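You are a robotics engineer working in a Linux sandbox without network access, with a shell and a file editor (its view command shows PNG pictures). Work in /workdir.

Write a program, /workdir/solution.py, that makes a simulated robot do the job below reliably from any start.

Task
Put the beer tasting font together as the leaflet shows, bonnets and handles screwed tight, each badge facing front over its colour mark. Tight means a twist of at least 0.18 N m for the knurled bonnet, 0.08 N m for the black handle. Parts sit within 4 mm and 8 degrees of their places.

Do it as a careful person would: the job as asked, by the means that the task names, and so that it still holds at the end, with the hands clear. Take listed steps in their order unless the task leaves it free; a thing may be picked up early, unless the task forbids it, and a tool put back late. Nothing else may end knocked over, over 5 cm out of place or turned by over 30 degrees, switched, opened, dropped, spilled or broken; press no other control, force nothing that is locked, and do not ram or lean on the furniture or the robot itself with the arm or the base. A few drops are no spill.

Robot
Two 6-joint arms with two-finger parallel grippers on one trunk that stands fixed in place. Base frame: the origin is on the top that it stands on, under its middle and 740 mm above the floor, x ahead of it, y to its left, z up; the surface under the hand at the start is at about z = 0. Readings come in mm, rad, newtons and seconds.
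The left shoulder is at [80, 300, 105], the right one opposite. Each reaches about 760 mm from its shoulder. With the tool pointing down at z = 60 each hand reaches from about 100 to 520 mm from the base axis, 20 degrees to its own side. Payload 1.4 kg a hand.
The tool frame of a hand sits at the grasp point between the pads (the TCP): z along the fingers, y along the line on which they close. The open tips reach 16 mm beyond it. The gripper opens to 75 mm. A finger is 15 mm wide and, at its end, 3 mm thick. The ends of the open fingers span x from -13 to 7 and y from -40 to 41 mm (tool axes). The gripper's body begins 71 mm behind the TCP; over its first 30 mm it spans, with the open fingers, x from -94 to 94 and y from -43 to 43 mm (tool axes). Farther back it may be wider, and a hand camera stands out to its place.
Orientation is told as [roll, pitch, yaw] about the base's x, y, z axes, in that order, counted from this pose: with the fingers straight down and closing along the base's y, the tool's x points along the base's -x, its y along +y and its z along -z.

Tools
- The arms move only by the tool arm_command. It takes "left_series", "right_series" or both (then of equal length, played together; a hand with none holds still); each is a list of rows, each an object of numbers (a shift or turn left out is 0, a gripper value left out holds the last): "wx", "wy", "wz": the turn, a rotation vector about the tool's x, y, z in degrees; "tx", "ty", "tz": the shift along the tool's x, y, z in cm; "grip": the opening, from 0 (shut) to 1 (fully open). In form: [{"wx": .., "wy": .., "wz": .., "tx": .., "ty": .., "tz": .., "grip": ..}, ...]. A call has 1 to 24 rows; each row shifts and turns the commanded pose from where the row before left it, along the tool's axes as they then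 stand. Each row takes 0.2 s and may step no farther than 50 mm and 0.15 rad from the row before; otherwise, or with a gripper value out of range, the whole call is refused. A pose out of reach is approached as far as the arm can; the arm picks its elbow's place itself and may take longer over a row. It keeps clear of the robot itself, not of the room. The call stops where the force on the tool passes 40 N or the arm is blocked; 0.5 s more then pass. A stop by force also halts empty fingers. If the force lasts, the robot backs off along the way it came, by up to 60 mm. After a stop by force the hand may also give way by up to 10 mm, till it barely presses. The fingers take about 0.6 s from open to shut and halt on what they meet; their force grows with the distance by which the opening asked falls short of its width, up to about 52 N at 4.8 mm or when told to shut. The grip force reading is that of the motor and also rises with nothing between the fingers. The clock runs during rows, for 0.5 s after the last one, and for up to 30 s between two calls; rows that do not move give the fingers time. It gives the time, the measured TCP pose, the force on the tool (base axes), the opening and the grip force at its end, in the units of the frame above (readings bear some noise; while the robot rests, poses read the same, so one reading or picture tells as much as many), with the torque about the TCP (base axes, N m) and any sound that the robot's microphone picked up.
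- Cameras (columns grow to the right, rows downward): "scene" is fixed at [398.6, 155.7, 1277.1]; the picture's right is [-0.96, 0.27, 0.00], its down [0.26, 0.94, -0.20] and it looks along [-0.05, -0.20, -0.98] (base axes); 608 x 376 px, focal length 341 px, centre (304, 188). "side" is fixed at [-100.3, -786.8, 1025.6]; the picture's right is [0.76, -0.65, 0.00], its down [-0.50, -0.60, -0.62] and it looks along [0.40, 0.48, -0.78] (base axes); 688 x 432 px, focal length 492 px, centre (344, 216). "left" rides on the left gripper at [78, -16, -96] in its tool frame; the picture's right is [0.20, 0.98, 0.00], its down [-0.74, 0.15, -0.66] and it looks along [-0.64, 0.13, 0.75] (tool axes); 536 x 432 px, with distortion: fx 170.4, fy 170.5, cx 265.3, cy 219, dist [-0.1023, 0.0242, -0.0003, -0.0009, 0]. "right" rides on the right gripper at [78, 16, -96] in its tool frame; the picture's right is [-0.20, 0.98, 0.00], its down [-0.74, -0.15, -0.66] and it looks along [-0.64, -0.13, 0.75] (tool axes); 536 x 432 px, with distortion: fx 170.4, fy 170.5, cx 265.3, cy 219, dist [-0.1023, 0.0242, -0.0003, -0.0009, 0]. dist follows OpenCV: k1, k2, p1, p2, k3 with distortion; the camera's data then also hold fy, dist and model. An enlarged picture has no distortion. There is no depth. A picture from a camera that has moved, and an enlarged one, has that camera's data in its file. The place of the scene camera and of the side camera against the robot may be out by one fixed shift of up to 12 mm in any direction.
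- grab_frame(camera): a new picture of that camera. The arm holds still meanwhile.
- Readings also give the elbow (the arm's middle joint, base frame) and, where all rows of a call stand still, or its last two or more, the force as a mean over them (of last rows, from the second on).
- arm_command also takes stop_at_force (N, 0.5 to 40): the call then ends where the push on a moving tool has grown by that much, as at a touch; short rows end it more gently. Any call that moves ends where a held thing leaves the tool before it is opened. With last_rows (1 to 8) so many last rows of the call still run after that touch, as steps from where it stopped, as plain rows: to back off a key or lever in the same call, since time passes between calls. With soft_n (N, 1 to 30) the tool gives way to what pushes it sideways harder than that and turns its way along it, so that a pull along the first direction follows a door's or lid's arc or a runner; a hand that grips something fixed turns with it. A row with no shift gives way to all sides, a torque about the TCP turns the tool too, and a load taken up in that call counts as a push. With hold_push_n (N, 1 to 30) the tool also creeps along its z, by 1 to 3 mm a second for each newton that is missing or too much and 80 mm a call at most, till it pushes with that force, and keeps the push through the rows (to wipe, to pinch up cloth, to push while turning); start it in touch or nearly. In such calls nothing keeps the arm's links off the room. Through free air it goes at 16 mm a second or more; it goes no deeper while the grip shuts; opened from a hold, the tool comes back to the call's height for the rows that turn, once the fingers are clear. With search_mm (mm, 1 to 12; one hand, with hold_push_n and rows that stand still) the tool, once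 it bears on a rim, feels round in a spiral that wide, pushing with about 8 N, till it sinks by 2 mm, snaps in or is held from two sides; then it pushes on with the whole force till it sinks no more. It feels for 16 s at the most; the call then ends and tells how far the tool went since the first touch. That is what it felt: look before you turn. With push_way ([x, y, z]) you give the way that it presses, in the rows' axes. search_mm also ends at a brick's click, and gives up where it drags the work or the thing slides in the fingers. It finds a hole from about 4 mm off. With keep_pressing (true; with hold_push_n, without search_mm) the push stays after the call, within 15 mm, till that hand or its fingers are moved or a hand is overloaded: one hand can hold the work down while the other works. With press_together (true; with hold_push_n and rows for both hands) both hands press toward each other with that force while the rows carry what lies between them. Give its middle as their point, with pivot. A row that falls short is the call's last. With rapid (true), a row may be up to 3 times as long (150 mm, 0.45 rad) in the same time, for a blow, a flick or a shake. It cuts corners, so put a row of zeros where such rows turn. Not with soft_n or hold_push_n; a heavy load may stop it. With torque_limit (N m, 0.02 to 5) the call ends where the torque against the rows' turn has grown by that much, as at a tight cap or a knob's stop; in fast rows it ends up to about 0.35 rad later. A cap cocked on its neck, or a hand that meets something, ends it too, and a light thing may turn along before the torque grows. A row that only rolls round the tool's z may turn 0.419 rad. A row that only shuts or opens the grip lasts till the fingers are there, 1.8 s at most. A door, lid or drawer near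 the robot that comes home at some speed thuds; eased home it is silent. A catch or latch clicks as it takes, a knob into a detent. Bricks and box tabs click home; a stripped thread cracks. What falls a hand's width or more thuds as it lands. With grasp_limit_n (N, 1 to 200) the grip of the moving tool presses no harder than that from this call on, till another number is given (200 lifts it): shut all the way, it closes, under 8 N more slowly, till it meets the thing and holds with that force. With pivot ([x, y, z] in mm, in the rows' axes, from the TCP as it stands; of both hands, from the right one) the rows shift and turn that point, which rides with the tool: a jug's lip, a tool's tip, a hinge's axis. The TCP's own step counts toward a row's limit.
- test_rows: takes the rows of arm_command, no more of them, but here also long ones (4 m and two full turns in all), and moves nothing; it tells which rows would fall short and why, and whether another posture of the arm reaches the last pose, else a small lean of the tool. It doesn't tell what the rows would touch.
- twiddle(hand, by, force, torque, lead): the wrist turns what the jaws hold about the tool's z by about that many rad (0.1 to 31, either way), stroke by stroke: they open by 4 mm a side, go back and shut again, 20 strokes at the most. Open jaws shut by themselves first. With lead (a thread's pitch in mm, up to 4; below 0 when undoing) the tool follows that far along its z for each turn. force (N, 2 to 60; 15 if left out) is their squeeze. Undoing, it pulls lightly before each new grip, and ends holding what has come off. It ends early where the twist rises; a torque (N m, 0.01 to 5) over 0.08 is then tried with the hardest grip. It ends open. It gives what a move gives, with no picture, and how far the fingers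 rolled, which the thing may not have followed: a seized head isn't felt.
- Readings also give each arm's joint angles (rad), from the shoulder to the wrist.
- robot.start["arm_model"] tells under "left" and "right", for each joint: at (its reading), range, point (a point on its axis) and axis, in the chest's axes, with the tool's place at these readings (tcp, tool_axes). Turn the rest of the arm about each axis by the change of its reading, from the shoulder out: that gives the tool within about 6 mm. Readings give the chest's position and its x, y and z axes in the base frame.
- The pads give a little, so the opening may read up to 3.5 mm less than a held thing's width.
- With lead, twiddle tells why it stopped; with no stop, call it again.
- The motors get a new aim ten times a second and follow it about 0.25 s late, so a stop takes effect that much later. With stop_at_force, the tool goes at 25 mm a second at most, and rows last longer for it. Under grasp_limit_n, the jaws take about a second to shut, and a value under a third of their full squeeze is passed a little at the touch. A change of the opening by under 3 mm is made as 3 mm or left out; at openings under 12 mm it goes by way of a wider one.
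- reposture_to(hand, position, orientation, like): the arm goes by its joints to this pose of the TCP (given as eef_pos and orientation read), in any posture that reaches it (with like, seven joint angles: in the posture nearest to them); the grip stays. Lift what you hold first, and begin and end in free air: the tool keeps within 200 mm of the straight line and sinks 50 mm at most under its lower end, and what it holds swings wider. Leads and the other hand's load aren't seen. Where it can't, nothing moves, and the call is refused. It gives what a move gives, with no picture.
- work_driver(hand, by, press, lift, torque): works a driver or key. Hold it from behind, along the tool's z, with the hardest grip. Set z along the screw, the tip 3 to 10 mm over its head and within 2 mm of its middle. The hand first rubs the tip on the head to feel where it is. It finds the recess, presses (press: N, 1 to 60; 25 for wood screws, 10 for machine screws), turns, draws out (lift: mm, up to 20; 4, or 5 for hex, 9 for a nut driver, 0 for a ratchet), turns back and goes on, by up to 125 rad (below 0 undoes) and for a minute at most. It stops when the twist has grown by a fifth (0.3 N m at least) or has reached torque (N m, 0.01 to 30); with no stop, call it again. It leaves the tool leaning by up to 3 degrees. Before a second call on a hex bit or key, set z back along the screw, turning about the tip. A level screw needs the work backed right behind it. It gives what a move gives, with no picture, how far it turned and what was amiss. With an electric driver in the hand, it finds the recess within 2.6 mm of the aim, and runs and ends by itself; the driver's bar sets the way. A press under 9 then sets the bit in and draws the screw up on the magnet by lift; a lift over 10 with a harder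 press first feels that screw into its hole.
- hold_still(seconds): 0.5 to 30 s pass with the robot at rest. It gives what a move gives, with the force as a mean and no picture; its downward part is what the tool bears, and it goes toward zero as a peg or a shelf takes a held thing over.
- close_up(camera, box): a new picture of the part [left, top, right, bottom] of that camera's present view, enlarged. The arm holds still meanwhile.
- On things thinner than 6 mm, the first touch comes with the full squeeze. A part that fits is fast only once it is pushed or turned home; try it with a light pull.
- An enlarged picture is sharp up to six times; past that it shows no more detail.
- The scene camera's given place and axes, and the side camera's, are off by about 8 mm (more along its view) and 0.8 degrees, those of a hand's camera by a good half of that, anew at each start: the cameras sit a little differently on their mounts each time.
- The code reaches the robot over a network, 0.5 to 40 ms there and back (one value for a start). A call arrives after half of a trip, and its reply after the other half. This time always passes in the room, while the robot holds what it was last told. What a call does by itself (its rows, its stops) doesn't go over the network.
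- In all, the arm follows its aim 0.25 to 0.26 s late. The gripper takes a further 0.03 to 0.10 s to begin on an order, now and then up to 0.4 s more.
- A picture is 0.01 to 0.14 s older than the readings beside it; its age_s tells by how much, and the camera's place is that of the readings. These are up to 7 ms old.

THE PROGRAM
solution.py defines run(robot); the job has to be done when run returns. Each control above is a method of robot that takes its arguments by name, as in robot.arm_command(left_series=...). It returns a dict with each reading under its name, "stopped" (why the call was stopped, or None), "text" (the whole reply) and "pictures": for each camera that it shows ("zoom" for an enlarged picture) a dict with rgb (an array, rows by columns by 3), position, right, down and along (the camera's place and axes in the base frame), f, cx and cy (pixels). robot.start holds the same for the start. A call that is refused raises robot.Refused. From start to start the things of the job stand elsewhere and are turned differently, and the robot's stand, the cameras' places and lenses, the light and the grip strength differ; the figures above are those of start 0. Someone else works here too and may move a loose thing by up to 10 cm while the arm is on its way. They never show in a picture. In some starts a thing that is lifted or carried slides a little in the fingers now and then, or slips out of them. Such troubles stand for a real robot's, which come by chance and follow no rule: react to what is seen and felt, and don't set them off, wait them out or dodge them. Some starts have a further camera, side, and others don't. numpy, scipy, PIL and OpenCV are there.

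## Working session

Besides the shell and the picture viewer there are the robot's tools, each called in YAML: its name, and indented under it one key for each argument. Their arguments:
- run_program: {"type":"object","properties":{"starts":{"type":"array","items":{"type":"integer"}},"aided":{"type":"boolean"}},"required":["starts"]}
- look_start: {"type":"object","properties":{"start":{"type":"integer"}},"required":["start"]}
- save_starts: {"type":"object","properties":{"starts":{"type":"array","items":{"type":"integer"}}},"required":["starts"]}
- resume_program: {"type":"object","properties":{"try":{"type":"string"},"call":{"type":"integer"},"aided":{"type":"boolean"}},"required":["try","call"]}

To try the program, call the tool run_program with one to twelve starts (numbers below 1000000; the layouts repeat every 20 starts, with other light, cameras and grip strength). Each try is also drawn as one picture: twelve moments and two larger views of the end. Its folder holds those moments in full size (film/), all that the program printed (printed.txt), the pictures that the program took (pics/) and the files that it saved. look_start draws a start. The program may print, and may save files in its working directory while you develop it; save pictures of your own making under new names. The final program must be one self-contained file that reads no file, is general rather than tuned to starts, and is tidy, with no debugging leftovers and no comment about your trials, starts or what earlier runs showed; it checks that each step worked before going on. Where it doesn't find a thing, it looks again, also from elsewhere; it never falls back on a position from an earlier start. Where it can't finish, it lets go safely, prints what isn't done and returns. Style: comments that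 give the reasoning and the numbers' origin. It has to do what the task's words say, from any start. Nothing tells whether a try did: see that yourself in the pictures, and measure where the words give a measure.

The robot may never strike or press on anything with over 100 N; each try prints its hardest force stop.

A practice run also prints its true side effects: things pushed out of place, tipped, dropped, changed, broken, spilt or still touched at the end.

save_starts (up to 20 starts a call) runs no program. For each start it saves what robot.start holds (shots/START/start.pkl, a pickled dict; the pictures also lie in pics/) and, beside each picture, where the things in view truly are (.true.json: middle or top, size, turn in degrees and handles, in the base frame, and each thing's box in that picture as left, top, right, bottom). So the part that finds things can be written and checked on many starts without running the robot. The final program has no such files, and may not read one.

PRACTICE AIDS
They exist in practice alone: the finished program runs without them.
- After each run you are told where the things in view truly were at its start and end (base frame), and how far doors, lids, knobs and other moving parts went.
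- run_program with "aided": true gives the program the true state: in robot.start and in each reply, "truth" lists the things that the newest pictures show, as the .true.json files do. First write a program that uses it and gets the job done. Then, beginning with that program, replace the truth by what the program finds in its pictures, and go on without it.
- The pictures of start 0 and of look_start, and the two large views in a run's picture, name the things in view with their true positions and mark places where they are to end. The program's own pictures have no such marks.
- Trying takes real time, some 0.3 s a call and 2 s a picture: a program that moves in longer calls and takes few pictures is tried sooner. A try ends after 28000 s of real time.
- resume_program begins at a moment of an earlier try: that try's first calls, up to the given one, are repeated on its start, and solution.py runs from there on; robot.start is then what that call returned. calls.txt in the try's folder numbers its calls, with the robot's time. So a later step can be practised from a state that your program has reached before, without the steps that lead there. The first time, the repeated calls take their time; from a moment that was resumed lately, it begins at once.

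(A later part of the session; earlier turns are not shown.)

```bash
cd /workdir; cat src/g_hunt.py src/h_plan.py
```

```text
# ======================================================================== looking for lost parts

# Length and width of the patch that a small part makes from above.
PATCHES = {'pin': (55, 10), 'washer': (19, 19), 'bonnet': (28, 26), 'handle': (60, 24), 'badge': (52, 50)}
# What a part rests on when it has fallen over: rings, by their heights along it and their radii.
RINGS = {'pin': ((0, 3), (10, 3), (20, 7), (30, 3.9), (40, 3.9), (52, 3.9), (64.5, 3.9)), 'bonnet': ((0, 15.6), (16, 15.6)),
         'handle': ((0, 9.2), (15.7, 9.2), (25, 10), (35, 10.8), (45, 11.6), (55, 12.5), (64.5, 13.25)),
         'badge': [(z, 3.5) for z in range(0, 71, 14)]}


def ground(bench, point):
    """The height of what a part would lie on there: table, board, plate, tray or grid."""
    heights = np.arange(44.5, 0, -1)
    line = np.column_stack([np.tile(point[:2], (len(heights), 1)), heights])
    inside = np.any([thing.distance(line) < 0 for thing in bench.things if thing.radius > 100], 0)
    return heights[inside.argmax()] + .5 if inside.any() else 0.


def lying(bench, part, point, yaw):
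    """The pose of a part that lies with its middle over the point, as low as it can, and with
    its top toward yaw."""
    way, rises = np.array([math.cos(yaw), math.sin(yaw), 0]), np.arange(-.5, .51, .01)
    along = np.array(RINGS[part.kind])[:, 0] - part.height / 2
    heights = [ground(bench, point + s * way) + r for s, (_, r) in zip(along, RINGS[part.kind])]
    middles = (heights - np.outer(rises, along)).max(1) + .1 * np.abs(rises)
    slope = math.asin(rises[middles.argmin()])
    return flat(*point[:2], yaw, middles.min()) @ turn(Y, math.pi / 2 - slope) @ shift(z=-part.height / 2)


def above_ground(bench, part):
    """A part's pose, raised if it lies on its side and is believed to be a little too deep."""
    rings = [(apply(part.T, (0, 0, z)), r) for z, r in RINGS.get(part.kind, ()) if abs(part.T[2, 2]) < .8]
    depths = [ground(bench, point) + r - point[2] for point, r in rings]
    return shift(z=max([0] + [depth for depth in depths if depth < 4])) @ part.T


def resting_poses(bench, part, point, count):
    """The ways in which a part can rest at a point, with count directions where that matters."""
    yaws, standing = np.linspace(0, 2 * math.pi, count, endpoint=False), flat(*point[:2], 0, ground(bench, point))
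    if part.kind in ('tray', 'grid'):
        return [standing @ turn(Z, yaw / 2) for yaw in yaws]
    poses = [lying(bench, part, point, yaw) for yaw in yaws if part.kind in RINGS]
    if part.kind == 'badge':
        return poses + [T @ turn(Z, math.pi) for T in poses]
    return [standing] + poses


def stored_places(bench, part):
    """The places for such a part on its board that no other one takes up."""
    places = [board.T @ shift(x, y, z) for board in bench.boards
              for stored, y, z in STORED[board.name] if stored == part.kind for x in (-75, 0, 75)]
    others = [other for other in bench.things if other.kind and other is not part]
    return [T for T in places if all(math.dist(other.T[:3, 3], T[:3, 3]) > 15 for other in others)]


def resting_doubt(part, T, slide, askew=1.):
    """Doubt about a pose that rests on something, tipping and turning about the part's middle."""
    upright_and_round = abs(T[2, 2]) > .9 and part.kind != 'badge'
    carried = adjoint(inv(T) @ shift(*apply(T, part.middle)))
    tip, spin = (.03, .001) if upright_and_round else (.05, .14)
    return carried @ spread(slide, slide, 1.3 * askew, tip * askew, tip * askew, spin) @ carried.T


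def known(bench, part, T):
    """Whether a part at T would be where another one is known to be."""
    return any(other.distance(apply(T, [part.middle]))[0] < 3 for other in bench.things
               if other.kind in PATCHES and other is not part)


def sight_marks(arm, point, pictures):
    """Sights the board or font that is nearest to the point, which sets the arm right there."""
    marks = [t for t in arm.bench.things if t is arm.bench.font or t in arm.bench.boards]
    mark = min(marks, key=lambda t: t.distance(point[None])[0])
    return mark.distance(point[None])[0] > 130 or arm.sight(mark, pictures)


def go_and_see(bench, point, distance, tilt, turned_by=0., rather=None):
    """Brings a hand's camera to a view of the point. Returns the arm, or None if neither can."""
    for arm in sorted(bench.arms.values(), key=lambda a: math.dist(point, arm_base(a.hand)) - 150 * (a is rather)):
        bench.clear_for(arm)
        T = viewpoint(arm, point, distance, tilt, turned_by)
        if T is not None:
            arm.travel(T, FULL_WIDTH)
            return arm
    return None


def try_poses(arm, part, poses, slide, pictures):
    """The poses to which a part's fits lead from these poses, the best first."""
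    trials = []
    for part.T in poses:
        part.doubt = resting_doubt(part, part.T, slide)
        fit = arm.match(part, pictures, budget=1000, keep=2)
        trials.append((fit.all_round * math.sqrt(fit.hits), part.T @ twist(fit.x)))
    return [T for _, T in sorted(trials, key=lambda trial: -trial[0]) if not known(arm.bench, part, T)]


def identify(arm, part, point):
    """Tries all the ways in which the part could rest on the sight line through the point."""
    bench = arm.bench
    pictures = arm.pictures((point, part.radius + 35), wide=False)
    eye, poses = pictures[0].C[:3, 3], resting_poses(bench, part, point, 16)
    if part.kind == 'bonnet':
        poses.append(poses[0] @ shift(z=part.height) @ turn(X, math.pi))
    poses = [shift(*(eye - point)[:2] * (apply(T, part.middle)[2] - point[2]) / (eye - point)[2]) @ T for T in poses]
    poses += [T for T in stored_places(bench, part) if math.dist(T[:2, 3], point[:2]) < 50]
    found = try_poses(arm, part, poses, 6, pictures)
    if found and abs(found[0][2, 2]) < .8:
        # It may lie askew, across an edge or on a peg.
        T, middle = found[0], shift(*apply(found[0], part.middle))
        across_it = unit(np.cross(T[:3, 2], Z))
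        found = try_poses(arm, part, [shift(z=z) @ middle @ turn(across_it, slope) @ inv(middle) @ T
                                      for slope in np.linspace(-.4, .4, 5) for z in (-3, 0, 3)], 4, pictures)
    for T in found[:1]:
        if part.kind != 'badge' and abs(T[2, 2]) < .8:
            T = shift(*T[:3, 3]) @ turn(Z, math.atan2(T[1, 2], T[0, 2])) @ turn(Y, lean_of(T))
        part.T, part.doubt = T, resting_doubt(part, T, 3, askew=2.)
        return arm.sight(part, pictures, .45, keep=5)
    return False


def scan(bench, part, point, reach, tilt=10 * DEG):
    """Looks for a small part within reach of the point, with a hand's camera."""
    arm = go_and_see(bench, point, 200, tilt)
    if arm is None:
        return False
    pictures, level = arm.pictures((point, reach + 40)), max(ground(bench, point), BOARD_TOP) + 2
    sight_marks(arm, point, pictures)
    view = TopView(pictures, level, bench.blockers(part))
    feature = view.oddness(PATCHES[part.kind][1] + 25)
    view.only_near(point, reach + 50)
    spots = [np.r_[T[:2, 3], level] for T in view.patches(feature, *PATCHES[part.kind], 4)]
    if part.kind in ('washer', 'bonnet'):
        # These may be of the table's colour, but their outline is the same however they stand.
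        poses = [resting_poses(bench, part, point + (*step, 0), 0)[0] for step in lattice((reach, 40), (reach, 40))]
        spots[:0] = [apply(T, part.middle) for T in try_poses(arm, part, poses, 10, pictures[1:])[:1]]
    return any(identify(arm, part, spot) for spot in spots)


def seek(bench, thing):
    """Finds a board, the tray or the grid: from the fixed cameras, or else from the hands."""
    if find(bench, thing, bench.overview()):
        return
    for y in (400, -450, 0):
        arm = go_and_see(bench, np.array([340., bench.font.T[1, 3] + y, 0.]), 380, 10 * DEG)
        if arm and find(bench, thing, {arm.hand: arm.pictures()}):
            return
    raise Stuck(f'the {thing.name} is nowhere to be seen')


def find_on_font(bench, part, T):
    """Looks whether a small part that was lost over its place T has got there, or sticks there
    askew. One view cannot tell a lean from a shift, so two are fitted together."""
    if part.kind not in PATCHES or part.T[2, 3] < 150 or math.dist(part.T[:2, 3], T[:2, 3]) > 25:
        return False
    centre, views = apply(T, part.middle), []
    for turned_by in (-.7, .7):
        arm = go_and_see(bench, centre, 150, 55 * DEG, turned_by)
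        pictures = arm and arm.pictures((centre, part.radius + 35))
        if arm and arm.sight(bench.font, pictures):
            views.append((pictures[1], part.solids))
    fit = search(views, T, spread(2, 2, 6, .1, .1, .05), bench.blockers(part), budget=15000, keep=8)
    bench.note('left', part, [p for p, _ in views], fit)
    if min(fit.score, fit.all_round) > .42:
        bench.put(part, fit.T, spread(1, 1, 1, .03, .03, .03))
    return part in bench.things


def hunt(bench, part):
    """Finds a lost part: round where it was, where the fixed cameras see something odd that
    has changed, and at last by sweeping the table and the corners under the font."""
    if part.board:
        visit(bench, part.board)
    last, part.board = part.centre() * [1, 1, 0] + BOARD_TOP * Z, None
    if ground(bench, last) + part.height > part.centre()[2]:
        part.doubt = resting_doubt(part, part.T, 3)
        arm = go_and_see(bench, part.centre(), 120 + part.radius, 35 * DEG)
        if arm and look_at_part(arm, part, .5, wary=True):
            return
    if part.kind not in PATCHES:
        return seek(bench, part)
    if scan(bench, part, last, 100):
        return
    for name, pictures in bench.overview().items():
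        view = TopView(pictures, BOARD_TOP + 2, bench.blockers(part))
        feature = view.oddness(PATCHES[part.kind][1] + 25)
        view.only_table(bench.font)
        if name in bench.earlier:
            feature = np.minimum(feature, view.change(TopView(bench.earlier[name], BOARD_TOP + 2, [bench.pole])))
        for T in view.patches(feature, *PATCHES[part.kind], 3):
            if scan(bench, part, T[:3, 3] + BOARD_TOP * Z, 30):
                return
    spots = [np.array([x, y, BOARD_TOP]) for x in (200, 370, 540) for y in range(-680, 681, 170)]
    for spot in sorted(spots, key=lambda spot: math.dist(spot, last))[:12]:
        if scan(bench, part, spot, 110, 30 * DEG):
            return
    raise Stuck(f'the {part.name} is nowhere to be seen')


def visit(bench, board):
    """Looks at a board from near, and returns the arm that did. If someone has moved the board,
    it is sought anew, and its parts go along."""
    for tilt in (15 * DEG, 25 * DEG, 5 * DEG):
        arm = go_and_see(bench, board.centre() - 25 * X, 250, tilt)
        if arm and arm.sight(board, arm.pictures((board.centre(), 140)), .55, wary=True):
            return arm
        seek(bench, board)
    raise Failed(f'the {board.name} is not to be seen from near')


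def colours_at(pictures, points):
    """Which of the three colours is at which of three points."""
    chromas = []
    for picture, point in zip(pictures, points):
        pixels = picture.pixels(apply(inv(picture.C), point)).round().astype(int).clip(0, picture.size - 1)
        rgb = np.median(picture.rgb[pixels[:, 1], pixels[:, 0]], axis=0)
        chromas.append(rgb / (rgb.sum() + 20))
    return max(itertools.permutations(COLOURS), key=lambda names: sum(c @ COLOURS[n] for c, n in zip(chromas, names)))


def read_marks(bench):
    """Each hand looks at the font from two sides, to learn its arm's errors. Returns the
    colours of the marks, from the left."""
    font, colours = bench.font, None
    for arm in bench.arms.values():
        bench.clear_for(arm)
        calibrate(arm)
        sightings = 0
        for tilt, turned_by in ((55, 0.), (40, .6), (30, 0.), (60, .4)):
            T = viewpoint(arm, apply(font.T, (-70, 0, 150)), 260, tilt * DEG, turned_by * SIDE[arm.hand])
            if T is not None and sightings < 2:
                arm.travel(T, FULL_WIDTH)
                pictures = arm.pictures((font.centre() + 40 * Z, 180))
                sightings += arm.sight(font, pictures, .55, wary=True)
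                if sightings and not colours:
                    patch = np.c_[np.zeros(15), lattice((6, 3), (2, 2))]
                    marks = [apply(font.T, patch + (-7.75, y, 206.3)) for y in (TAP_PITCH, 0, -TAP_PITCH)]
                    colours = colours_at(pictures[1:] * 3, marks)
        if not sightings:
            raise Failed(f'the {arm.hand} hand does not see the font')
    return colours


def check_boards(bench):
    """Looks at the parts on each board, reads the badges' colours, and finds what has strayed."""
    missing = []
    for board in bench.boards:
        arm = visit(bench, board)
        for kind, y, z in STORED[board.name]:
            row = [part for part in bench.things if part.board is board and part.kind == kind]
            pictures = [arm.pictures((part.centre(), part.radius + 25), wide=False)[0] for part in row]
            if kind == 'badge':
                # The top of the face, which the badge in front does not hide.
                patch = np.c_[np.full(15, -3.4), lattice((8, 4), (2, 2)) + (0, 65)]
                for part, colour in zip(row, colours_at(pictures, [apply(part.T, patch) for part in row])):
                    part.solids, part.colour, part.name = part_model(kind, colour).solids, colour, f'{colour} badge'
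            missing += [part for part, picture in zip(row, pictures) if not arm.sight(part, [picture], .45)]
    LOG('missing', [p.name for p in missing])
    for part in missing:
        bench.forget(part)
    # These were gone before the first pictures, so a change since then does not point to them.
    earlier, bench.earlier = bench.earlier, {}
    for part in missing:
        part.board = None
        hunt(bench, part)
        LOG('found', part.name, part.centre(), part.T[:3, 2])
    bench.earlier = earlier


# ======================================================================== choosing grasps

class Grasp:
    """The tool's pose G in a part's axes, the width held there, the opening to come with,
    the squeeze (N), and what speaks against it. Fingers that come askew turn the part as they
    shut, and then hold it as in the grasp square."""

    def __init__(self, G, width, opening, force, cost, square=None):
        self.G, self.width, self.opening, self.force, self.cost = G, width, opening, force, cost
        self.square = square or self


def cornered(point, heading, tilt):
    """The tilted tool with the lowest corner of its fingertips at the point."""
    return pointing(point, heading, tilt) @ shift(*-PAD_CORNER)


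# Round parts are held from the side, since the wrist cannot point straight down as high up as
# the taps. Opening, squeeze, and ways to hold: the tilts (degrees from the axis; below 0 with the
# hand upside down), the height of the fingertips' corner, how far it reaches past the axis, the
# width there, and the cost. The later ways serve for parts that lie on the table.
ROUND = {'pin': (30, 20, [((35, 45, 55), 40, 1.5, 7.8, 0), ((60, 70), 42, -1, 7.8, .5), ((80, 90, 105), 42, 3, 7.8, .5),
                          ((-70, -90, -110), 48, 2, 7.8, 1)]),
         'washer': (38, 15, [((35, 45, 55), -1.5, .5, 20.9, 0), ((25, 35, 40), .9, .5, 20.9, .5)]),
         'bonnet': (50, 25, [((30, 37, 45, 55), 3, 2, 31.2, 0), ((60, 75, 90), 1.5, 5, 31.2, .5)]),
         'handle': (44, 25, [((45, 52, 60), 50, 7, 26.3, 0), ((60, 66, 72), 52, 5, 26.3, .3), ((80, 90, 105), 56, 8, 26.5, .5),
                             ((70, 90, 105, 120), 32, 7, 23.2, .7), ((-70, -90, -110, -125), 52, 7, 24.3, 1)])}


# Further ways that only serve to get a part out of a tight spot. For rods: the height, how far
# the fingertips reach past the axis (a groove leaves little room), and the width.
ROUGH = {'washer': [((1, 12, 22), .9, 6, 20.9, 1)], 'bonnet': [((1, 15), 5, 6, 31.2, 1), ((105, 120), 1.5, 8, 31.2, 1)],
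         'handle': [((1, 15, 30), 58, 6, 26.3, 1)]}
DISC = shift(z=47)      # the middle of a badge
RODS = {'pin': ((20, 4, 13.4), (45, 2.5, 7.8)), 'handle': ((61, 7, 26), (62, .5, 26), (34, 5, 21.5))}


def round_grasps(kind, ways):
    opening, force, _ = ROUND[kind]
    return [Grasp(shift(z=height) @ turn(X, math.pi * (tilt < 0)) @ cornered((past, 0, 0), 0, abs(tilt) * DEG),
                  width, opening, force, cost) for tilts, height, past, width, cost in ways for tilt in tilts]


def rough_grasps(kind):
    """More ways to hold a part; those across a rod also askew, with the jaws opened wider."""
    if kind == 'badge':
        # Lying on either face, by the rim. Leaning to the wings' side, the hand can stand it up.
        return list_grasps(kind) + [
            Grasp(DISC @ turn(Y, face * 90 * DEG) @ pointing((0, 0, -2), heading * DEG, tilt * DEG)
                  @ shift(6 if tilt < 0 else -7, 0, -16), 58, 72, 40, 1)
            for face in (1, -1) for heading in range(0, 360, 15) for tilt in (-35, -28, -20, 1, 25)]
    ways = [((side * tilt,), height, past - 13 * max(math.cos(tilt * DEG), 0), width, 1 + (past < 1))
            for height, past, width in RODS.get(kind, ()) for tilt in (42, 55, 72, 90, 108, 128) for side in (1, -1)]
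    across_rod = round_grasps(kind, ways) if ways else []
    askew = [Grasp(g.G @ turn(Z, skew), g.width, g.opening + 25 * abs(skew), g.force, g.cost + 2 * abs(skew), g)
             for g in across_rod for skew in (-.8, -.4, .4, .8)]
    return list_grasps(kind) + (round_grasps(kind, ROUGH[kind]) if kind in ROUGH else []) + across_rod + askew


@functools.lru_cache(maxsize=None)
def list_grasps(kind):
    if kind in ROUND:
        return round_grasps(kind, ROUND[kind][2])
    if kind == 'badge':
        # By the rim and slanted, so that the camera passes between the handles, which leaves
        # only some 10 degrees of choice; or by the faces.
        rims = [Grasp(DISC @ turn(X, roll * DEG) @ pointing((0, 0, 0), 0, tilt * DEG) @ shift(-2, 0, -9.5), 58, 70, 30, 0)
                for roll in range(-55, 56, 5) for tilt in range(0, 56, 5)]
        return rims + [Grasp(DISC @ pointing((0, 0, 0), way * 90 * DEG, tilt * DEG) @ shift(z=-6), 8, 32, 30, .1)
                       for way in (1, -1) for tilt in (1, 10, 25, 40, 50)]
    if kind == 'tray':
        return [Grasp(cornered((x, way * 26.7, 8), 0, tilt * DEG), 2, 26, 50, x / 100)
                for way in (1, -1) for x in (0, 9, 18) for tilt in (5, 12, 16, 20, 27, 35)]
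    return [Grasp(cornered((x, 0, 6.5), 0, tilt * DEG), 55.6, 68, 60, abs(x) / 300)
            for x, tilt in ((20, 0), (17, 5), (-47, 20), (49, 20), (-30, 35), (-38, 28), (0, 10))]


def symmetries(kind):
    """The turns about its own z that leave a part as it was."""
    count = 24 if kind in ROUND else 1 if kind == 'badge' else 2
    return [turn(Z, 2 * math.pi * k / count) for k in range(count)]


def way_off(part, T, tool):
    """The shift, as steep as the jaws allow, that takes open fingers off a part at T."""
    outline, way = part_outline(part), unit(Z - tool[2, 1] * tool[:3, 1])
    depth = ((apply(T, outline[:, :3]) - apply(tool, PAD_CORNER)) @ way + outline[:, 3]).max()
    return shift(*way * max(depth + 10, 25))


class Stop:
    """A pose T in which a part is picked up or put down. It comes and goes along the direction
    way, and is free of what holds it from the distance entry on. Once down, it is led through
    the poses then before it is let go. slack is as in Arm.ease."""

    def __init__(self, part, T, entry=0., way=Z, then=(), slack=0.):
        self.part, self.T, self.entry, self.way, self.then, self.slack = part, T, entry, way, then, slack
        self.known = {}

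    def best(self, arm, grasp):
        """The ease of the grasp here, and the part's pose among its likes that gives it."""
        if (arm, grasp) not in self.known:
            options = [(-1., self.T)]
            for T in (self.T @ S for S in symmetries(self.part.kind)):
                tool = T @ grasp.G
                if tool[2, 2] < .4 and joint_room(solve_joints(arm.hand, tool)) > -.1:
                    lift = shift(*self.way * (self.entry + 6))
                    poses = [tool, way_off(self.part, T, tool) @ tool, lift @ tool]
                    ease = arm.ease(poses, grasp.opening, self.part, slack=self.slack)
                    if ease > 0:
                        # A clear view counts much, a straight wrist a little.
                        ease *= .1 + .9 * arm.in_view(self.part, T, poses[1]) * arm.in_view(self.part, lift @ T, poses[2])
                        ease *= 1 - .05 * np.abs(arm.posture.joints(tool)[4:]).sum()
                    options.append((ease, T))
            self.known[arm, grasp] = max(options, key=lambda option: option[0])
        return self.known[arm, grasp]


class Carry:
    """One way to take a part from one stop to another."""

    def __init__(self, arm, grasp, start, end):
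        self.arm, self.grasp, self.start, self.end = arm, grasp, start, end
        self.ease, self.start_T = start.best(arm, grasp)
        if self.ease > 0:
            other, self.end_T = end.best(arm, grasp.square)
            self.ease = min(self.ease, other)
        self.merit = self.ease / (1 + 4 * grasp.cost)

    def tool(self, height):
        """The tool's pose that has the held part so high over its place."""
        return shift(*self.end.way * height) @ self.end_T @ inv(self.arm.grip)

    def height(self):
        return (self.end.part.T[:3, 3] - self.end_T[:3, 3]) @ self.end.way


def best_carry(bench, grasps, start, end):
    carries = (Carry(arm, grasp, start, end) for arm in bench.arms.values() for grasp in grasps)
    return max((carry for carry in carries if carry.ease > 0), key=lambda carry: carry.merit, default=None)
```

```bash
cd /workdir; cat src/i_skills.py
```

```text
# ======================================================================== picking and placing

def look_at_part(arm, part, least=.35, wary=False):
    unsure = math.sqrt(np.trace(arm.expect(part)[1][:3, :3]))
    pictures = arm.pictures((part.centre(), max(part.radius, 25) + 2 * unsure + 8))
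    if part.kind in PATCHES or part.centre()[2] > 12:
        sight_marks(arm, part.centre(), pictures)
    return arm.sight(part, pictures, least, wary)


def raised(arm, T, width, ignore, most):
    """T, raised by as much of most as the arm can do in comfort."""
    for lift in np.linspace(most, 0, 4):
        if lift == 0 or arm.ease([shift(z=lift) @ T], width, ignore) > .1:
            return shift(z=lift) @ T


def reach_for(arm, part, grasp, least=.35):
    """Brings the open fingers round a part, looking anew from afar, from near and from there:
    someone may move it at the last moment."""
    def tool():
        return part.T @ grasp.G

    def look(wary=False):
        if least:
            part.doubt = part.doubt + resting_doubt(part, part.T, 3) / 4
        if not look_at_part(arm, part, least, wary) and arm.in_view(part, part.T, arm.tool()) > .5:
            raise Lost(f'the {part.name} is not where it was')

    arm.bench.clear_for(arm)
    off = way_off(part, part.T, tool())
    arm.travel(raised(arm, off @ tool(), grasp.opening, part, 60), grasp.opening)
    look()
    if arm.ease([shift(z=3) @ tool(), off @ tool()], grasp.opening, part) < -.6:
        raise Failed(f'the {part.name} cannot be taken this way')
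    arm.nudge(off @ tool(), step=25)
    look()
    if part.kind not in PATCHES:
        # From over its middle, neither end of a long part is well in view.
        backs = [shift(*back * unit(tool()[:3, 0] * [1, 1, 0]) + 25 * Z) @ off @ tool() for back in (90, 70, 50, 30, 0)]
        for T in [T for T in backs if arm.ease([T], grasp.opening, part) > 0][:1]:
            arm.glide(T, step=25)
            look(wary=True)
            arm.nudge(off @ tool(), step=25)
    arm.settle(off @ tool(), 2.5)
    arm.nudge(tool(), step=10)
    look_at_part(arm, part, least)
    arm.settle(tool(), .8, tries=4)


def let_go(arm, part, opening):
    arm.open(opening)
    arm.nudge(way_off(part, part.T, arm.tool()) @ arm.tool(), learn=0, step=10)


def grip_doubt(part, grip, slide, swing):
    """The pads fix a part but for sliding and swinging between them; a disc held by its rim,
    or a handle by its round head, can also roll."""
    rolls = swing if part.kind in ('badge', 'handle') else 0
    carried = adjoint(inv(grip) @ shift(z=8))
    return carried @ spread(slide, .3, slide, max(rolls, .008), swing, max(rolls, .015)) @ carried.T


def respin(part, T):
    """Describes a part by T, another of the poses in which it looks the same."""
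    carried = adjoint(inv(T) @ part.T)
    part.T, part.doubt = T, carried @ part.doubt @ carried.T


def pick(carry):
    arm, grasp, part = carry.arm, carry.grasp, carry.start.part
    respin(part, carry.start_T)
    reach_for(arm, part, grasp)
    arm.close(grasp.force)
    if not arm.feels(grasp.width):
        let_go(arm, part, grasp.opening)
        raise Lost(f'the fingers missed the {part.name}')
    # Shutting has centred the part between the pads and squared it with them.
    arm.grip = twist(untwist(inv(arm.tool()) @ part.T @ grasp.G) * [1, 0, 1, 0, 1, 0]) @ inv(grasp.square.G)
    arm.held, arm.held_width, part.board = part, grasp.width, None
    part.doubt = grip_doubt(part, arm.grip, 1.5, .04)
    arm.follow([shift(z=carry.start.entry + 10) @ arm.command], step=8)
    arm.glide(raised(arm, arm.tool(), grasp.width, part, 60), step=25)
    look_in_hand(arm, arm.pictures((part.centre(), part.radius + 15), wide=part.kind not in PATCHES))


def look_in_hand(arm, pictures):
    """Finds how the part sits in the fingers. It may have slid at any time, and the long parts
    always swing a little. But the more poses are tried, the likelier one fits by chance against
    a busy background: so a slide has to find a tenth more of the edges, a big one a third more."""
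    part, known, options = arm.held, arm.held.doubt, []
    for slide, swing, share in ((.3, .006, 0), (1.5, .04, .1), (4, .15, .3))[part.kind not in PATCHES:]:
        part.doubt = known + grip_doubt(part, arm.grip, slide, swing)
        fit = arm.match(part, pictures)
        options.append((fit.merit - share * (fit.hits + 22), part.doubt))
    LOG('in hand', np.array([o[0] for o in options]))
    part.doubt = max(options, key=lambda option: option[0])[1]
    if not arm.sight(part, pictures, .35 if part.kind in PATCHES else .55):
        part.doubt = known + grip_doubt(part, arm.grip, 1.5, .04)


def place(carry, insist=True):
    """Brings the held part to its stop, lowers it till it sits, and lets go. If it does not
    go in, it is lifted again; or, without insist, let go where it stands."""
    arm, stop, part = carry.arm, carry.end, carry.end.part
    long, spot = part.kind not in PATCHES, carry.end_T[:3, 3] + stop.way * stop.entry
    arm.travel(carry.tool(46 + stop.entry) if long else raised(arm, carry.tool(stop.entry + 6), arm.held_width, part, 24))
    for gap in (7, 4):
        pictures = arm.pictures((spot, 150 if long else 65))
        sight_marks(arm, spot, pictures)
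        look_in_hand(arm, pictures)
        arm.nudge(carry.tool(stop.entry + gap))
        arm.settle(carry.tool(stop.entry + gap), .7, arm.grip[:3, 3], tries=5)
        LOG('over', part.T[:3, 3] - carry.end_T[:3, 3])
    if insist and np.linalg.norm(arm.miss(carry.tool(stop.entry + 4), arm.grip[:3, 3])) > 4:
        raise Failed(f'the {part.name} cannot be brought over its place')
    if not lower(carry) and insist and not long:
        arm.nudge(carry.tool(stop.entry + 6), learn=0)
        raise Failed(f'the {part.name} does not go in')
    for T in stop.then:
        arm.nudge(T @ inv(stop.T) @ carry.tool(0), learn=0, step=5)
        LOG('then', untwist(inv(T) @ part.T @ inv(carry.end_T) @ stop.T), arm.value('force'))
    let_go(arm, part, carry.grasp.opening)


# Where a hole is felt for: mm along the camera's line of sight, which is the less sure, and across.
FEELING = ((0, 0), (-2, 0), (2, 0), (-3.5, 0), (3.5, 0), (0, 1.5), (0, -1.5), (-2.5, 2.5), (2.5, 2.5),
           (2.5, -2.5), (-2.5, -2.5), (-5, 0), (5, 0))


def lower(carry):
    """Lowers the held part in steps of 6 mm, so that it presses with 6 N at most on a rim that
    it meets. There it is rubbed about, and then dabbed about, till it sinks on. A thread stops
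    the part that it takes; a part that has missed it sinks 5 mm deeper, and is lifted again.
    Returns whether the part sits."""
    arm, part, way = carry.arm, carry.end.part, carry.end.way
    sideways = unit(np.cross(way, part.centre() - apply(arm.tool(), arm.mount[:3, 3])))
    threaded = part.kind in THREADS and carry.end_T[2, 3] > TAP_TOP - 10
    for dab, aside in itertools.product((False, True), np.array(FEELING) @ [np.cross(sideways, way), sideways]):
        if dab or carry.height() < 0:
            above = shift(*aside) @ carry.tool(max(carry.height(), 1) + 5)
            arm.nudge(above, learn=.3, step=4)
            arm.settle(above, 1, arm.grip[:3, 3], tries=2)
        before = math.inf
        while carry.height() < before - 1 and (threaded or carry.height() > 1.5):
            before = carry.height()
            arm.nudge(shift(*aside) @ carry.tool(max(before - 6, -7 if threaded else -3)), learn=.5, step=4, pressing=way)
            LOG('down', np.round(aside, 1), part.T[:3, 3] - carry.end_T[:3, 3], arm.value('force'))
        if carry.height() < 3 and not (threaded and carry.height() < -2.7):
            return True
        if part.kind not in PATCHES:
            break
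        LOG('dab' if dab else 'rub', round(carry.height(), 1))
    return False


def poke(bench, part, paths, leading=False):
    """Leads the shut fingertips along the easiest of some paths (each with what speaks against
    it) in the font's axes, coming and going from above. The path is that of their foremost edge
    if leading, else that of their lowest. Each point comes with a shift by which the aim lies
    beyond it: the soft arm presses with 1 N per mm."""
    def tips(path, heading, tilt):
        points = [np.add(path[0][0], (-15, 0, 40)), np.add(path[0][0], (0, 0, 12)),
                  *(point for point, _ in path), np.add(path[-1][0], (-15, 0, 30))]
        ahead = leading * (13 * math.cos(tilt) * math.cos(heading) + 3.4 * abs(math.sin(heading)))
        return [bench.font.T @ cornered(point - ahead * X, heading, tilt) for point in points]

    ways = itertools.product(bench.arms.values(), paths, np.arange(-60, 61, 15) * DEG, np.arange(38, 57, 3) * DEG)
    options = [(arm.ease(tips(path, heading, tilt), 0, part, *bench.all('tray')) - .1 * abs(heading), cost, arm, path, heading, tilt)
               for arm, (path, cost), heading, tilt in ways]
    options = [option for option in options if option[0] > -.25]
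    if not options:
        raise Failed(f'no finger reaches the {part.name}')
    ease, cost, arm, path, heading, tilt = max(options, key=lambda option: option[0] - option[1])
    LOG('poke', arm.hand, ease, cost, heading, tilt)
    far, near, *touches, last = tips(path, heading, tilt)
    bench.clear_for(arm)
    arm.travel(far, 0)
    arm.sight(bench.font, arm.pictures((part.centre(), 150)))
    arm.nudge(near)
    arm.settle(near, 1.2, tries=2)
    for T, (_, beyond) in zip(touches, path):
        arm.nudge(shift(*bench.font.T[:3, :3] @ beyond) @ T, learn=.5 * (not any(beyond[:2])), step=4, pressing=unit(beyond))
        LOG('touch', arm.miss(T), arm.value('force'))
    arm.nudge(last, learn=0, step=12)
    return arm


def push_home(bench, part, z):
    """Pushes the tray, or the grid on it, by the middle of its front till it is at the fence."""
    front, home = min(apply(inv(bench.font.T), part.centre())[0], TRAY_X - 4) - 28, FENCE_X - 55.5
    path = [((x, 0, z), (beyond, 0, 0)) for x, beyond in ((front - 8, 0), (home, 8), (home - 14, 0))]
    return poke(bench, part, [(path, 0)], leading=True)


def drag_forward(bench, grid):
    """Drags a grid that rides on the tray's rim forward, and to and fro about its middle.
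    It is best pressed toward the end that is higher."""
    T = inv(bench.font.T) @ grid.T
    x, y, z = apply(T, (0, 0, grid.height))
    way = [((x - 14, y, z), -9)] + [((x - 23, aside, z), -9) for aside in (0, 5, -5, 0)] + [((x - 23, 0, z + 10), 0)]
    poke(bench, grid, [([(point + aside * Y, beyond * Z) for point, beyond in way], T[1, 2] * aside / 4) for aside in (0, -47, 47)])


def push_end(bench, part, side):
    """Pushes the tray or the grid by its left (1) or right (-1) end to the middle; if that end
    rides on a rail or on the tray's rim, it drops in. Its place lengthwise is the least sure, so
    the fingers come down well beyond the end if there is room."""
    tray, = bench.all('tray')
    x, y, _ = apply(inv(bench.font.T), part.centre())
    # The shut fingertips are 7 mm thick. At the grid's height they also meet the tray's end.
    out, flush = side * y + 138.5, 138.5 + (part is not tray) * side * apply(inv(bench.font.T), tray.centre())[1]
    push = (flush, 3 - (part is tray))
    ways = [([(max(out, flush) + spare, 0), push, push, (flush + 8, 0)], cost) for spare, cost in ((30, 0), (15, .3), (7, .6))]
    poke(bench, part, [([((x - 12, side * y, PLATE_TOP + 17), -side * beyond * Y) for y, beyond in way], cost) for way, cost in ways])


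# ======================================================================== screwing

# How far the part sinks in its three turns (mm), and the twist at which turning stops (N m).
# The twists are well over the 0.18 and 0.08 asked for, as the wrist reads them only to 0.1.
THREADS = {'bonnet': (4., .32), 'handle': (3., .22)}
STROKE_STEP = 8 * DEG


def best_stroke(bench, part):
    """The arm, the grasp and the headings, falling, for the longest free stroke round a part."""
    options, headings = [], np.arange(16, -17, -1) * STROKE_STEP
    for arm, grasp in itertools.product(bench.arms.values(), list_grasps(part.kind)):
        if grasp.cost < .4:
            tools = [flat(*part.T[:2, 3], heading, part.T[2, 3]) @ grasp.G for heading in headings]
            eases = [arm.ease([T, shift(z=-4) @ T], grasp.opening, part) for T in tools]
            for first in range(len(tools)):
                if eases[first] > 0 and arm.ease([way_off(part, part.T, tools[first]) @ tools[first]], grasp.opening, part) > 0:
                    options += [((last - first) * math.sqrt(min(eases[first:last + 1])) / (1 + grasp.cost), arm, grasp, headings[first:last + 1])
                                for last in range(first + 3, min(first + 13, len(tools))) if min(eases[first:last + 1]) > 0]
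    if not options:
        raise Failed(f'no arm can turn the {part.name}')
    return max(options, key=lambda option: option[0])[1:]


def screw(bench, part, seat):
    """Screws a part that rests on its thread down to seat, stroke by stroke, till two strokes
    running are stopped by the twist."""
    drop, torque = THREADS[part.kind]
    arm, grasp, headings = best_stroke(bench, part)
    LOG('stroke', arm.hand, headings[[0, -1]] / DEG, lean_of(grasp.G @ FINGERS_DOWN) / DEG)
    turned, stops = 0., 0

    def rest(heading):
        return flat(*seat[:2, 3], heading, seat[2, 3] + drop * max(1 - turned / (6 * math.pi), 0))

    bench.put(part, rest(headings[0]), spread(.3, .3, 1.5, .005, .005, .001))
    reach_for(arm, part, grasp, least=0)
    try:
        while stops < 2 and turned < 10 * math.pi:
            arm.close(38)
            if not arm.feels(grasp.width):
                raise Lost(f'the {part.name} is not on its tap')
            before = arm.tool()
            # A push of some newtons, from aiming 2 mm low, starts the thread.
            free = arm.nudge(*[shift(z=-2) @ rest(h) @ grasp.G for h in headings[1:]], learn=0, step=49, torque_limit=torque)
            stroke = yaw_of(before @ inv(arm.tool()))
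            turned, stops = turned + stroke, 0 if free else stops + 1
            LOG('turn', round(stroke / DEG), round(turned / DEG), free, arm.value('wrist_torque'), arm.value('force'), arm.miss(rest(headings[0] - stroke) @ grasp.G))
            arm.open(grasp.opening)
            part.T = rest(headings[0])
            if stops < 2:
                back = [h for h in headings[::-1] if h > headings[0] - stroke + STROKE_STEP / 2] or headings[:1]
                arm.nudge(*[rest(h) @ grasp.G for h in back], learn=.3, step=49)
                arm.settle(part.T @ grasp.G, 2, tries=2)
    finally:
        let_go(arm, part, grasp.opening)
    LOG('screwed', stops, round(turned / DEG))
    if stops < 2:
        raise Failed(f'the {part.name} does not get tight')
```

```bash
cd /workdir; cat src/j_job.py
```

```text
# ======================================================================== the job

# For each kind: the height of its foot when the job is done, when it is let go, and when it
# first meets something on the way down (mm over the table), measured on the assembled font.
HEIGHTS = {'pin': (172, 172, 198), 'washer': (198, 202, 238), 'bonnet': (191, 195, 238),
           'handle': (224.5, 227.5, 238), 'badge': (199, 199, 215)}
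CRAMPED = .12       # an ease below which a part is better gripped anew


def relays(bench, part):
    """Stops at which a part may be put down to be gripped anew."""
    stops = [Stop(part, T @ turn(Z, spin), 16) for T in stored_places(bench, part)
             for spin in (0, math.pi)[:1 + (part.kind == 'badge')]]
    front, spots = apply(bench.font.T, (-240, -30, 0)), []
    others = [thing for thing in bench.obstacles() if thing is not part]
    for spot in sorted(np.c_[lattice((120, 30), (420, 30)) + (290, -50), np.full(9 * 29, 15)], key=lambda p: math.dist(p, front)):
        if (len(spots) < 4 and all(math.dist(spot, other) > 110 for other in spots)
                and all(thing.distance(spot[None])[0] > part.radius + 15 for thing in others)):
            spots.append(spot)
    return stops + [Stop(part, T, 4) for spot in spots for T in resting_poses(bench, part, spot, 8)
                    if not (part.kind == 'pin' and T[2, 2] > .9)]


def next_carry(bench, goal):
    """The carry to the goal, or else the first of up to four that lead there. A cramped direct
    carry, with a poor view, gives way to two that are much easier."""
    part, grasps = goal.part, list_grasps(goal.part.kind)
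    start, tight = (Stop(part, above_ground(bench, part), 16, slack=slack) for slack in (0, .35))
    direct = best_carry(bench, grasps, start, goal)
    if direct and direct.ease > CRAMPED:
        return direct
    stops = relays(bench, part)
    fitting = [grasp for grasp in grasps if any(goal.best(arm, grasp)[0] > 0 for arm in bench.arms.values())]
    lasts = {stop: best_carry(bench, fitting, stop, goal) for stop in stops}
    for ways, start in ((grasps, start), (rough_grasps(part.kind), tight)):
        firsts = [carry for carry in (best_carry(bench, ways, start, stop) for stop in stops) if carry]
        twos = {carry: min(carry.merit, lasts[carry.end].merit) for carry in firsts if lasts[carry.end]}
        if direct:
            twos[direct] = direct.merit + CRAMPED
        if twos:
            return max(twos, key=twos.get)
        leading = [stop for stop in stops if lasts[stop]]
        for _ in range(2 if firsts else 0):
            holds = [(arm, grasp) for arm in bench.arms.values() for grasp in ways
                     if any(stop.best(arm, grasp.square)[0] > 0 for stop in leading)]
            leading = [stop for stop in stops if any(stop.best(*hold)[0] > 0 for hold in holds)]
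            if any(carry.end in leading for carry in firsts):
                return max((carry for carry in firsts if carry.end in leading), key=lambda carry: carry.merit)
    raise Stuck(f'no arm can bring the {part.name} to its place')


def confirm(bench, arm, part, T, doubt, least=.35):
    """Looks whether a part is near T, from where the arm is and then from two other sides."""
    for turned_by in (None, -.5, .5):
        bench.put(part, T, doubt)
        if turned_by is not None:
            arm = go_and_see(bench, part.centre(), 220 if part.radius > 100 else 150, 45 * DEG, turned_by, arm)
        if arm and look_at_part(arm, part, least, wary=True):
            part.kind in PATCHES or truth('tray', 'grid')
            LOG('confirm', part.name, untwist(inv(T) @ part.T) * ([1] * 3 + [1 / DEG] * 3))
            return
    raise Lost(f'the {part.name} is not where it was put')


def sits(part, T, within=3.):
    """Whether the part is so near T; 4 mm are allowed."""
    middle = np.linalg.norm(part.centre() - apply(T, part.middle))
    return middle < within and min(apart(part.T, T @ S)[1] for S in symmetries(part.kind)) < 10 * DEG


def deliver(carry):
    """Picks the part up and places it. If it will not go in, it is put back where it was."""
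    pick(carry)
    for _ in range(3):
        try:
            return place(carry)
        except Failed as failure:
            LOG('TROUBLE', failure)
            if not carry.arm.held:
                raise
    place(Carry(carry.arm, carry.grasp, carry.start, carry.start), insist=False)
    raise Lost(f'the {carry.start.part.name} does not go in')


def set_down(arm):
    """Lowers what the hand holds onto a free place, and lets go."""
    part = arm.held
    for stop in relays(arm.bench, part):
        for T in (stop.T @ S @ inv(arm.grip) for S in symmetries(part.kind)):
            if arm.ease([T, shift(z=30) @ T], arm.held_width, part) > 0:
                arm.travel(shift(z=30) @ T)
                arm.glide(T, step=5)
                return let_go(arm, part, min(arm.held_width + 20, FULL_WIDTH))
    raise Failed(f'there is no place to put the {part.name} down')


def bring(bench, goal, done):
    """Carries a part to the goal, come what may, till done(arm) says that it sits there. Tray and
    grid need no carrying from 50 mm off, as done pushes them home."""
    part, trouble, arm = goal.part, 'it does not sit right', None
    for _ in range(12):
        try:
            lost = part not in bench.things
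            if lost and not find_on_font(bench, part, goal.T):
                hunt(bench, part)
            lost and LOG('found', part.name, part.centre(), part.T[:3, 2])
            near = 6 * lost if part.kind in PATCHES else 50
            if math.dist(part.centre(), apply(goal.T, part.middle)) < near and done(None):
                return
            carry = next_carry(bench, goal)
            arm = carry.arm
            LOG('carry', part.name, carry.arm.hand, 'final' if carry.end is goal else carry.end.T[:3, 3], round(carry.ease, 2), untwist(carry.grasp.G).round(1), carry.grasp.cost)
            deliver(carry)
            if carry.end is not goal:
                confirm(bench, arm, part, carry.end_T, resting_doubt(part, carry.end_T, 4))
            elif done(arm):
                return
        except Failed as failure:
            LOG('TROUBLE', failure)
            if str(failure) == str(trouble) and isinstance(failure, Stuck):
                raise
            trouble = failure
            if arm and arm.held:
                set_down(arm)
            if isinstance(failure, (Lost, Stuck)):
                bench.forget(part)
    raise Failed(f'the {part.name} is not in its place: {trouble}')


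def riding_side(arm, part, ways, marks=()):
    """Which of the ways to lie (poses by their names) fits the tray or the grid best, seen from
    the front; and that fit's score. marks are further edges to go by."""
    bench, pictures = arm.bench, arm.pictures((part.centre(), 155))
    arm.sight(bench.font, pictures)
    views, doubt = [(p, part.solids + list(marks)) for p in pictures], spread(1.5, 1.5, .4, .004, .001, .008)
    fits = {side: search(views, T, doubt, bench.blockers(part)) for side, T in ways.items()}
    side = max(fits, key=lambda side: fits[side].score)
    bench.note(arm.hand, part, pictures, fits[side])
    LOG('riding', side, np.array([f.score for f in fits.values()]), untwist(inv(ways[None]) @ fits[side].T))
    truth('tray', 'grid')
    bench.put(part, fits[side].T)
    return side, fits[side].score


def fit_tray(bench):
    """The hand would hit the spouts over the tray's place. So the tray is set down with only its
    back 12 mm between the rails, and pushed in from there. The rails leave 2 mm at each end, less
    than is known of how it sits in the hand: one end goes down first, well inside, and is slid
    against its rail."""
    tray, = bench.all('tray')
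    outside, home = (bench.font.T @ flat(x, 0, math.pi / 2, PLATE_TOP) for x in (-148, TRAY_X))

    def one_end_first(s):
        def tipped(aside, angle, z=0.):
            return outside @ shift(s * (aside - 134.5), 0, z) @ turn(Y, -s * angle) @ shift(s * 134.5)

        return Stop(tray, tipped(14, 4 * DEG), 10, then=[tipped(-8, 4 * DEG), tipped(-7, 0, -3), tipped(-2, 0, -3)])

    def done(arm):
        expected = home @ shift(y=apply(inv(home), tray.centre())[1])
        for _ in range(8):
            bench.put(tray, expected)
            arm = go_and_see(bench, tray.centre(), 220, 40 * DEG, 0., arm) or arm
            # An end that rides on its rail is 9 mm up and 2 mm or more too far out.
            ways = {s or None: expected @ shift(4 * s, 0, 4.5 * abs(s)) @ turn(Y, -s * .034) for s in (0, -1, 1)}
            side, score = riding_side(arm, tray, ways)
            if score < .42:
                confirm(bench, arm, tray, tray.T, spread(5, 6, 2, .015, .015, .04))
            offs = apply(inv(home) @ tray.T, [(-134, 0, 0), (134, 0, 0)]) - [(-134, 0, 0), (134, 0, 0)]
            along, out = offs[:, 0].mean(), np.abs(offs[:, 1]).max()
            LOG('tray', round(along, 1), round(out, 1))
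            if out > 65 or abs(along) > 60:
                break
            if abs(along) > 6.5 or side and (out < 3 or expected is home):
                push_end(bench, tray, np.sign(along))
                expected = home @ shift(y=offs[:, 1].mean())
            elif out > 3:
                push_home(bench, tray, PLATE_TOP + 9)
                expected = home
            else:
                return True
        return False

    bring(bench, first_goal(bench, {one_end_first(s): 0 for s in (1, -1)}), done)
    bench.put(tray, home @ shift(np.clip(apply(inv(home), tray.centre())[0], -2, 2)))


def fit_grid(bench):
    """To pass under the spouts, the grid is held leaning by 45 degrees. Its front edge is set on
    the tray's rim; let go, it tips down, and its chamfered feet centre it. The rim then lies in
    the notch between edge and feet, which takes it from 4.5 mm in front to 2 mm behind."""
    tray, grid = bench.all('tray') + bench.all('grid')
    hinge = shift(TRAY_X - 27.8, apply(inv(bench.font.T), tray.centre())[1], PLATE_TOP + 22.2)
    leaning, home = (bench.font.T @ shift(x) @ hinge @ turn(Y, -lean) @ flat(27.8, 0, math.pi / 2, -6.2)
                     for x, lean in ((-1.5, 45 * DEG), (0, 0)))

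    # It may ride 6 mm up with its feet on the tray's rim: at the back (0), at the left (1) or
    # right end (-1), or at a back corner (2, -2). Its bright front edge and its back edge tell most.
    ways = {None: home, 0: home @ shift(0, -4, 3) @ turn(X, -.115)}
    for s in (-1, 1):
        ways[s] = home @ shift(z=3) @ turn(Y, -s * .023)
        ways[2 * s] = ways[s] @ shift(y=-4) @ turn(Z, -s * .03)
    marks = [Line((-134, 27.8, 6.2), (134, 27.8, 6.2), -Z, BRIGHT, 4.), Line((-134, -27.8, 13.8), (134, -27.8, 13.8), Z, ANY, 3.)]

    def done(arm):
        pushed = False
        for _ in range(8):
            arm = go_and_see(bench, apply(home, grid.middle), 220, 40 * DEG, 0., arm)
            # Its many parallel edges fit by 0.4 even where it lies quite askew.
            confirm(bench, arm, grid, home, spread(5, 3, 2, .05, .01, .02), least=.5)
            if not sits(grid, home, 60):
                break
            along = apply(inv(home), grid.centre())[0]
            side = np.sign(along) if abs(along) > 3.5 else riding_side(push_home(bench, grid, PLATE_TOP + 22), grid, ways, marks)[0]
            if side is None:
                return True
            pushed = abs(along) > 3.5 or side and not pushed
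            if pushed:
                push_end(bench, grid, np.sign(side))
            else:
                drag_forward(bench, grid)
        return False

    bring(bench, Stop(grid, leaning, 10, leaning[:3, 2]), done)


def fit_one(bench, goal):
    """Brings a small part to its tap or socket, and screws it down if it has a thread."""
    part = goal.part
    final, let_go_at, _ = HEIGHTS[part.kind]
    seat = shift(z=final - let_go_at) @ goal.T
    rests = goal.T if part.kind in THREADS else seat

    def done(arm):
        if arm:
            confirm(bench, arm, part, rests, spread(.8, .8, 2.5, .02, .02, .02))
        if not sits(part, rests) and not sits(part, seat):
            return False
        bench.put(part, rests)
        if part.kind in THREADS:
            screw(bench, part, seat)
        return True

    bring(bench, goal, done)


def fit_three(bench, kind):
    """Puts a part of this kind on each tap, or each badge in its socket; the easiest first.
    One that gives trouble is tried again after the others, when there is more room."""
    _, let_go_at, met_at = HEIGHTS[kind]
    waiting, put_off = [part for part in bench.all(kind) if part not in bench.fitted], []
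    while waiting or put_off:
        taken = [y for part, y in bench.fitted.items() if part.kind == kind]
        goals = {Stop(part, bench.font.T @ shift(TAP_X * (kind != 'badge'), y, let_go_at), met_at - let_go_at): y
                 for part in waiting or put_off for y, colour in zip((TAP_PITCH, 0, -TAP_PITCH), bench.marks)
                 if y not in taken and part.colour in (None, colour)}
        goal = best_order(bench, list(goals))[1] if kind == 'badge' else first_goal(bench, goals)
        (waiting or put_off).remove(goal.part)
        try:
            fit_one(bench, goal)
            bench.fitted[goal.part] = goals[goal]
        except Stuck:
            if not waiting:
                raise
            put_off.append(goal.part)
        checkpoint(bench)


def first_goal(bench, goals):
    """Of the goals (with their y) on the leftmost place that can be served without regripping,
    the one whose part is the easiest to bring."""
    def merit(goal):
        part = goal.part
        carry = part in bench.things and best_carry(bench, list_grasps(part.kind), Stop(part, part.T, 16), goal)
        return carry.merit if carry else 0.

    for y in sorted(set(goals.values()), reverse=True):
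        merits = {goal: merit(goal) for goal in goals if goals[goal] == y}
        if max(merits.values()) > 0:
            return max(merits, key=merits.get)
    return max(goals, key=goals.get)


def best_order(bench, goals):
    """Badges are in each other's way, on the board and on the font. Returns the greatest product
    of eases that any order gives, and its first goal. Regripping needs a slot that is free."""
    options = [] if goals else [(1., None)]
    for goal in goals:
        part, stands = goal.part, goal.part.T
        carry = best_carry(bench, list_grasps('badge'), Stop(part, stands, 16), Stop(part, goal.T, goal.entry))
        part.T = goal.T
        later = best_order(bench, [other for other in goals if other is not goal])[0]
        part.T = stands
        options.append((later * max(carry.merit if carry else 0, CRAMPED / 2 if len(goals) < 3 else .0001), goal))
    return max(options, key=lambda option: option[0])


def get_ready(bench):
    survey(bench)
    bench.marks = read_marks(bench)
    for thing in bench.boards + bench.all('tray') + bench.all('grid'):
        if thing not in bench.things:
            seek(bench, thing)
    check_boards(bench)
    LOG(bench.marks, 'font', bench.font.T[:2, 3])


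STEPS = [('finding the parts', get_ready), ('the tray', fit_tray), ('the grid', fit_grid)]
STEPS += [(f'the {kind}s', functools.partial(fit_three, kind=kind)) for kind in HEIGHTS]


def run(robot):
    rest(Bench(robot))


def rest(bench):
    robot = bench.robot
    steps = STEPS[getattr(bench, 'stage', 0):]
    try:
        while steps:
            steps[0][1](bench)
            steps.pop(0)
            bench.stage = len(STEPS) - len(steps); checkpoint(bench)
        print('The font is put together.')
    except Failed as failure:
        LOG(traceback.format_exc()); checkpoint(bench)
        print(f'Stopped, as {failure}. Not done:', ', '.join(name for name, _ in steps))
    try:
        for arm in bench.arms.values():
            if arm.held:
                set_down(arm)
        bench.clear_for()
    except Failed as failure:
        print(f'The hands are not parked, as {failure}.')
```

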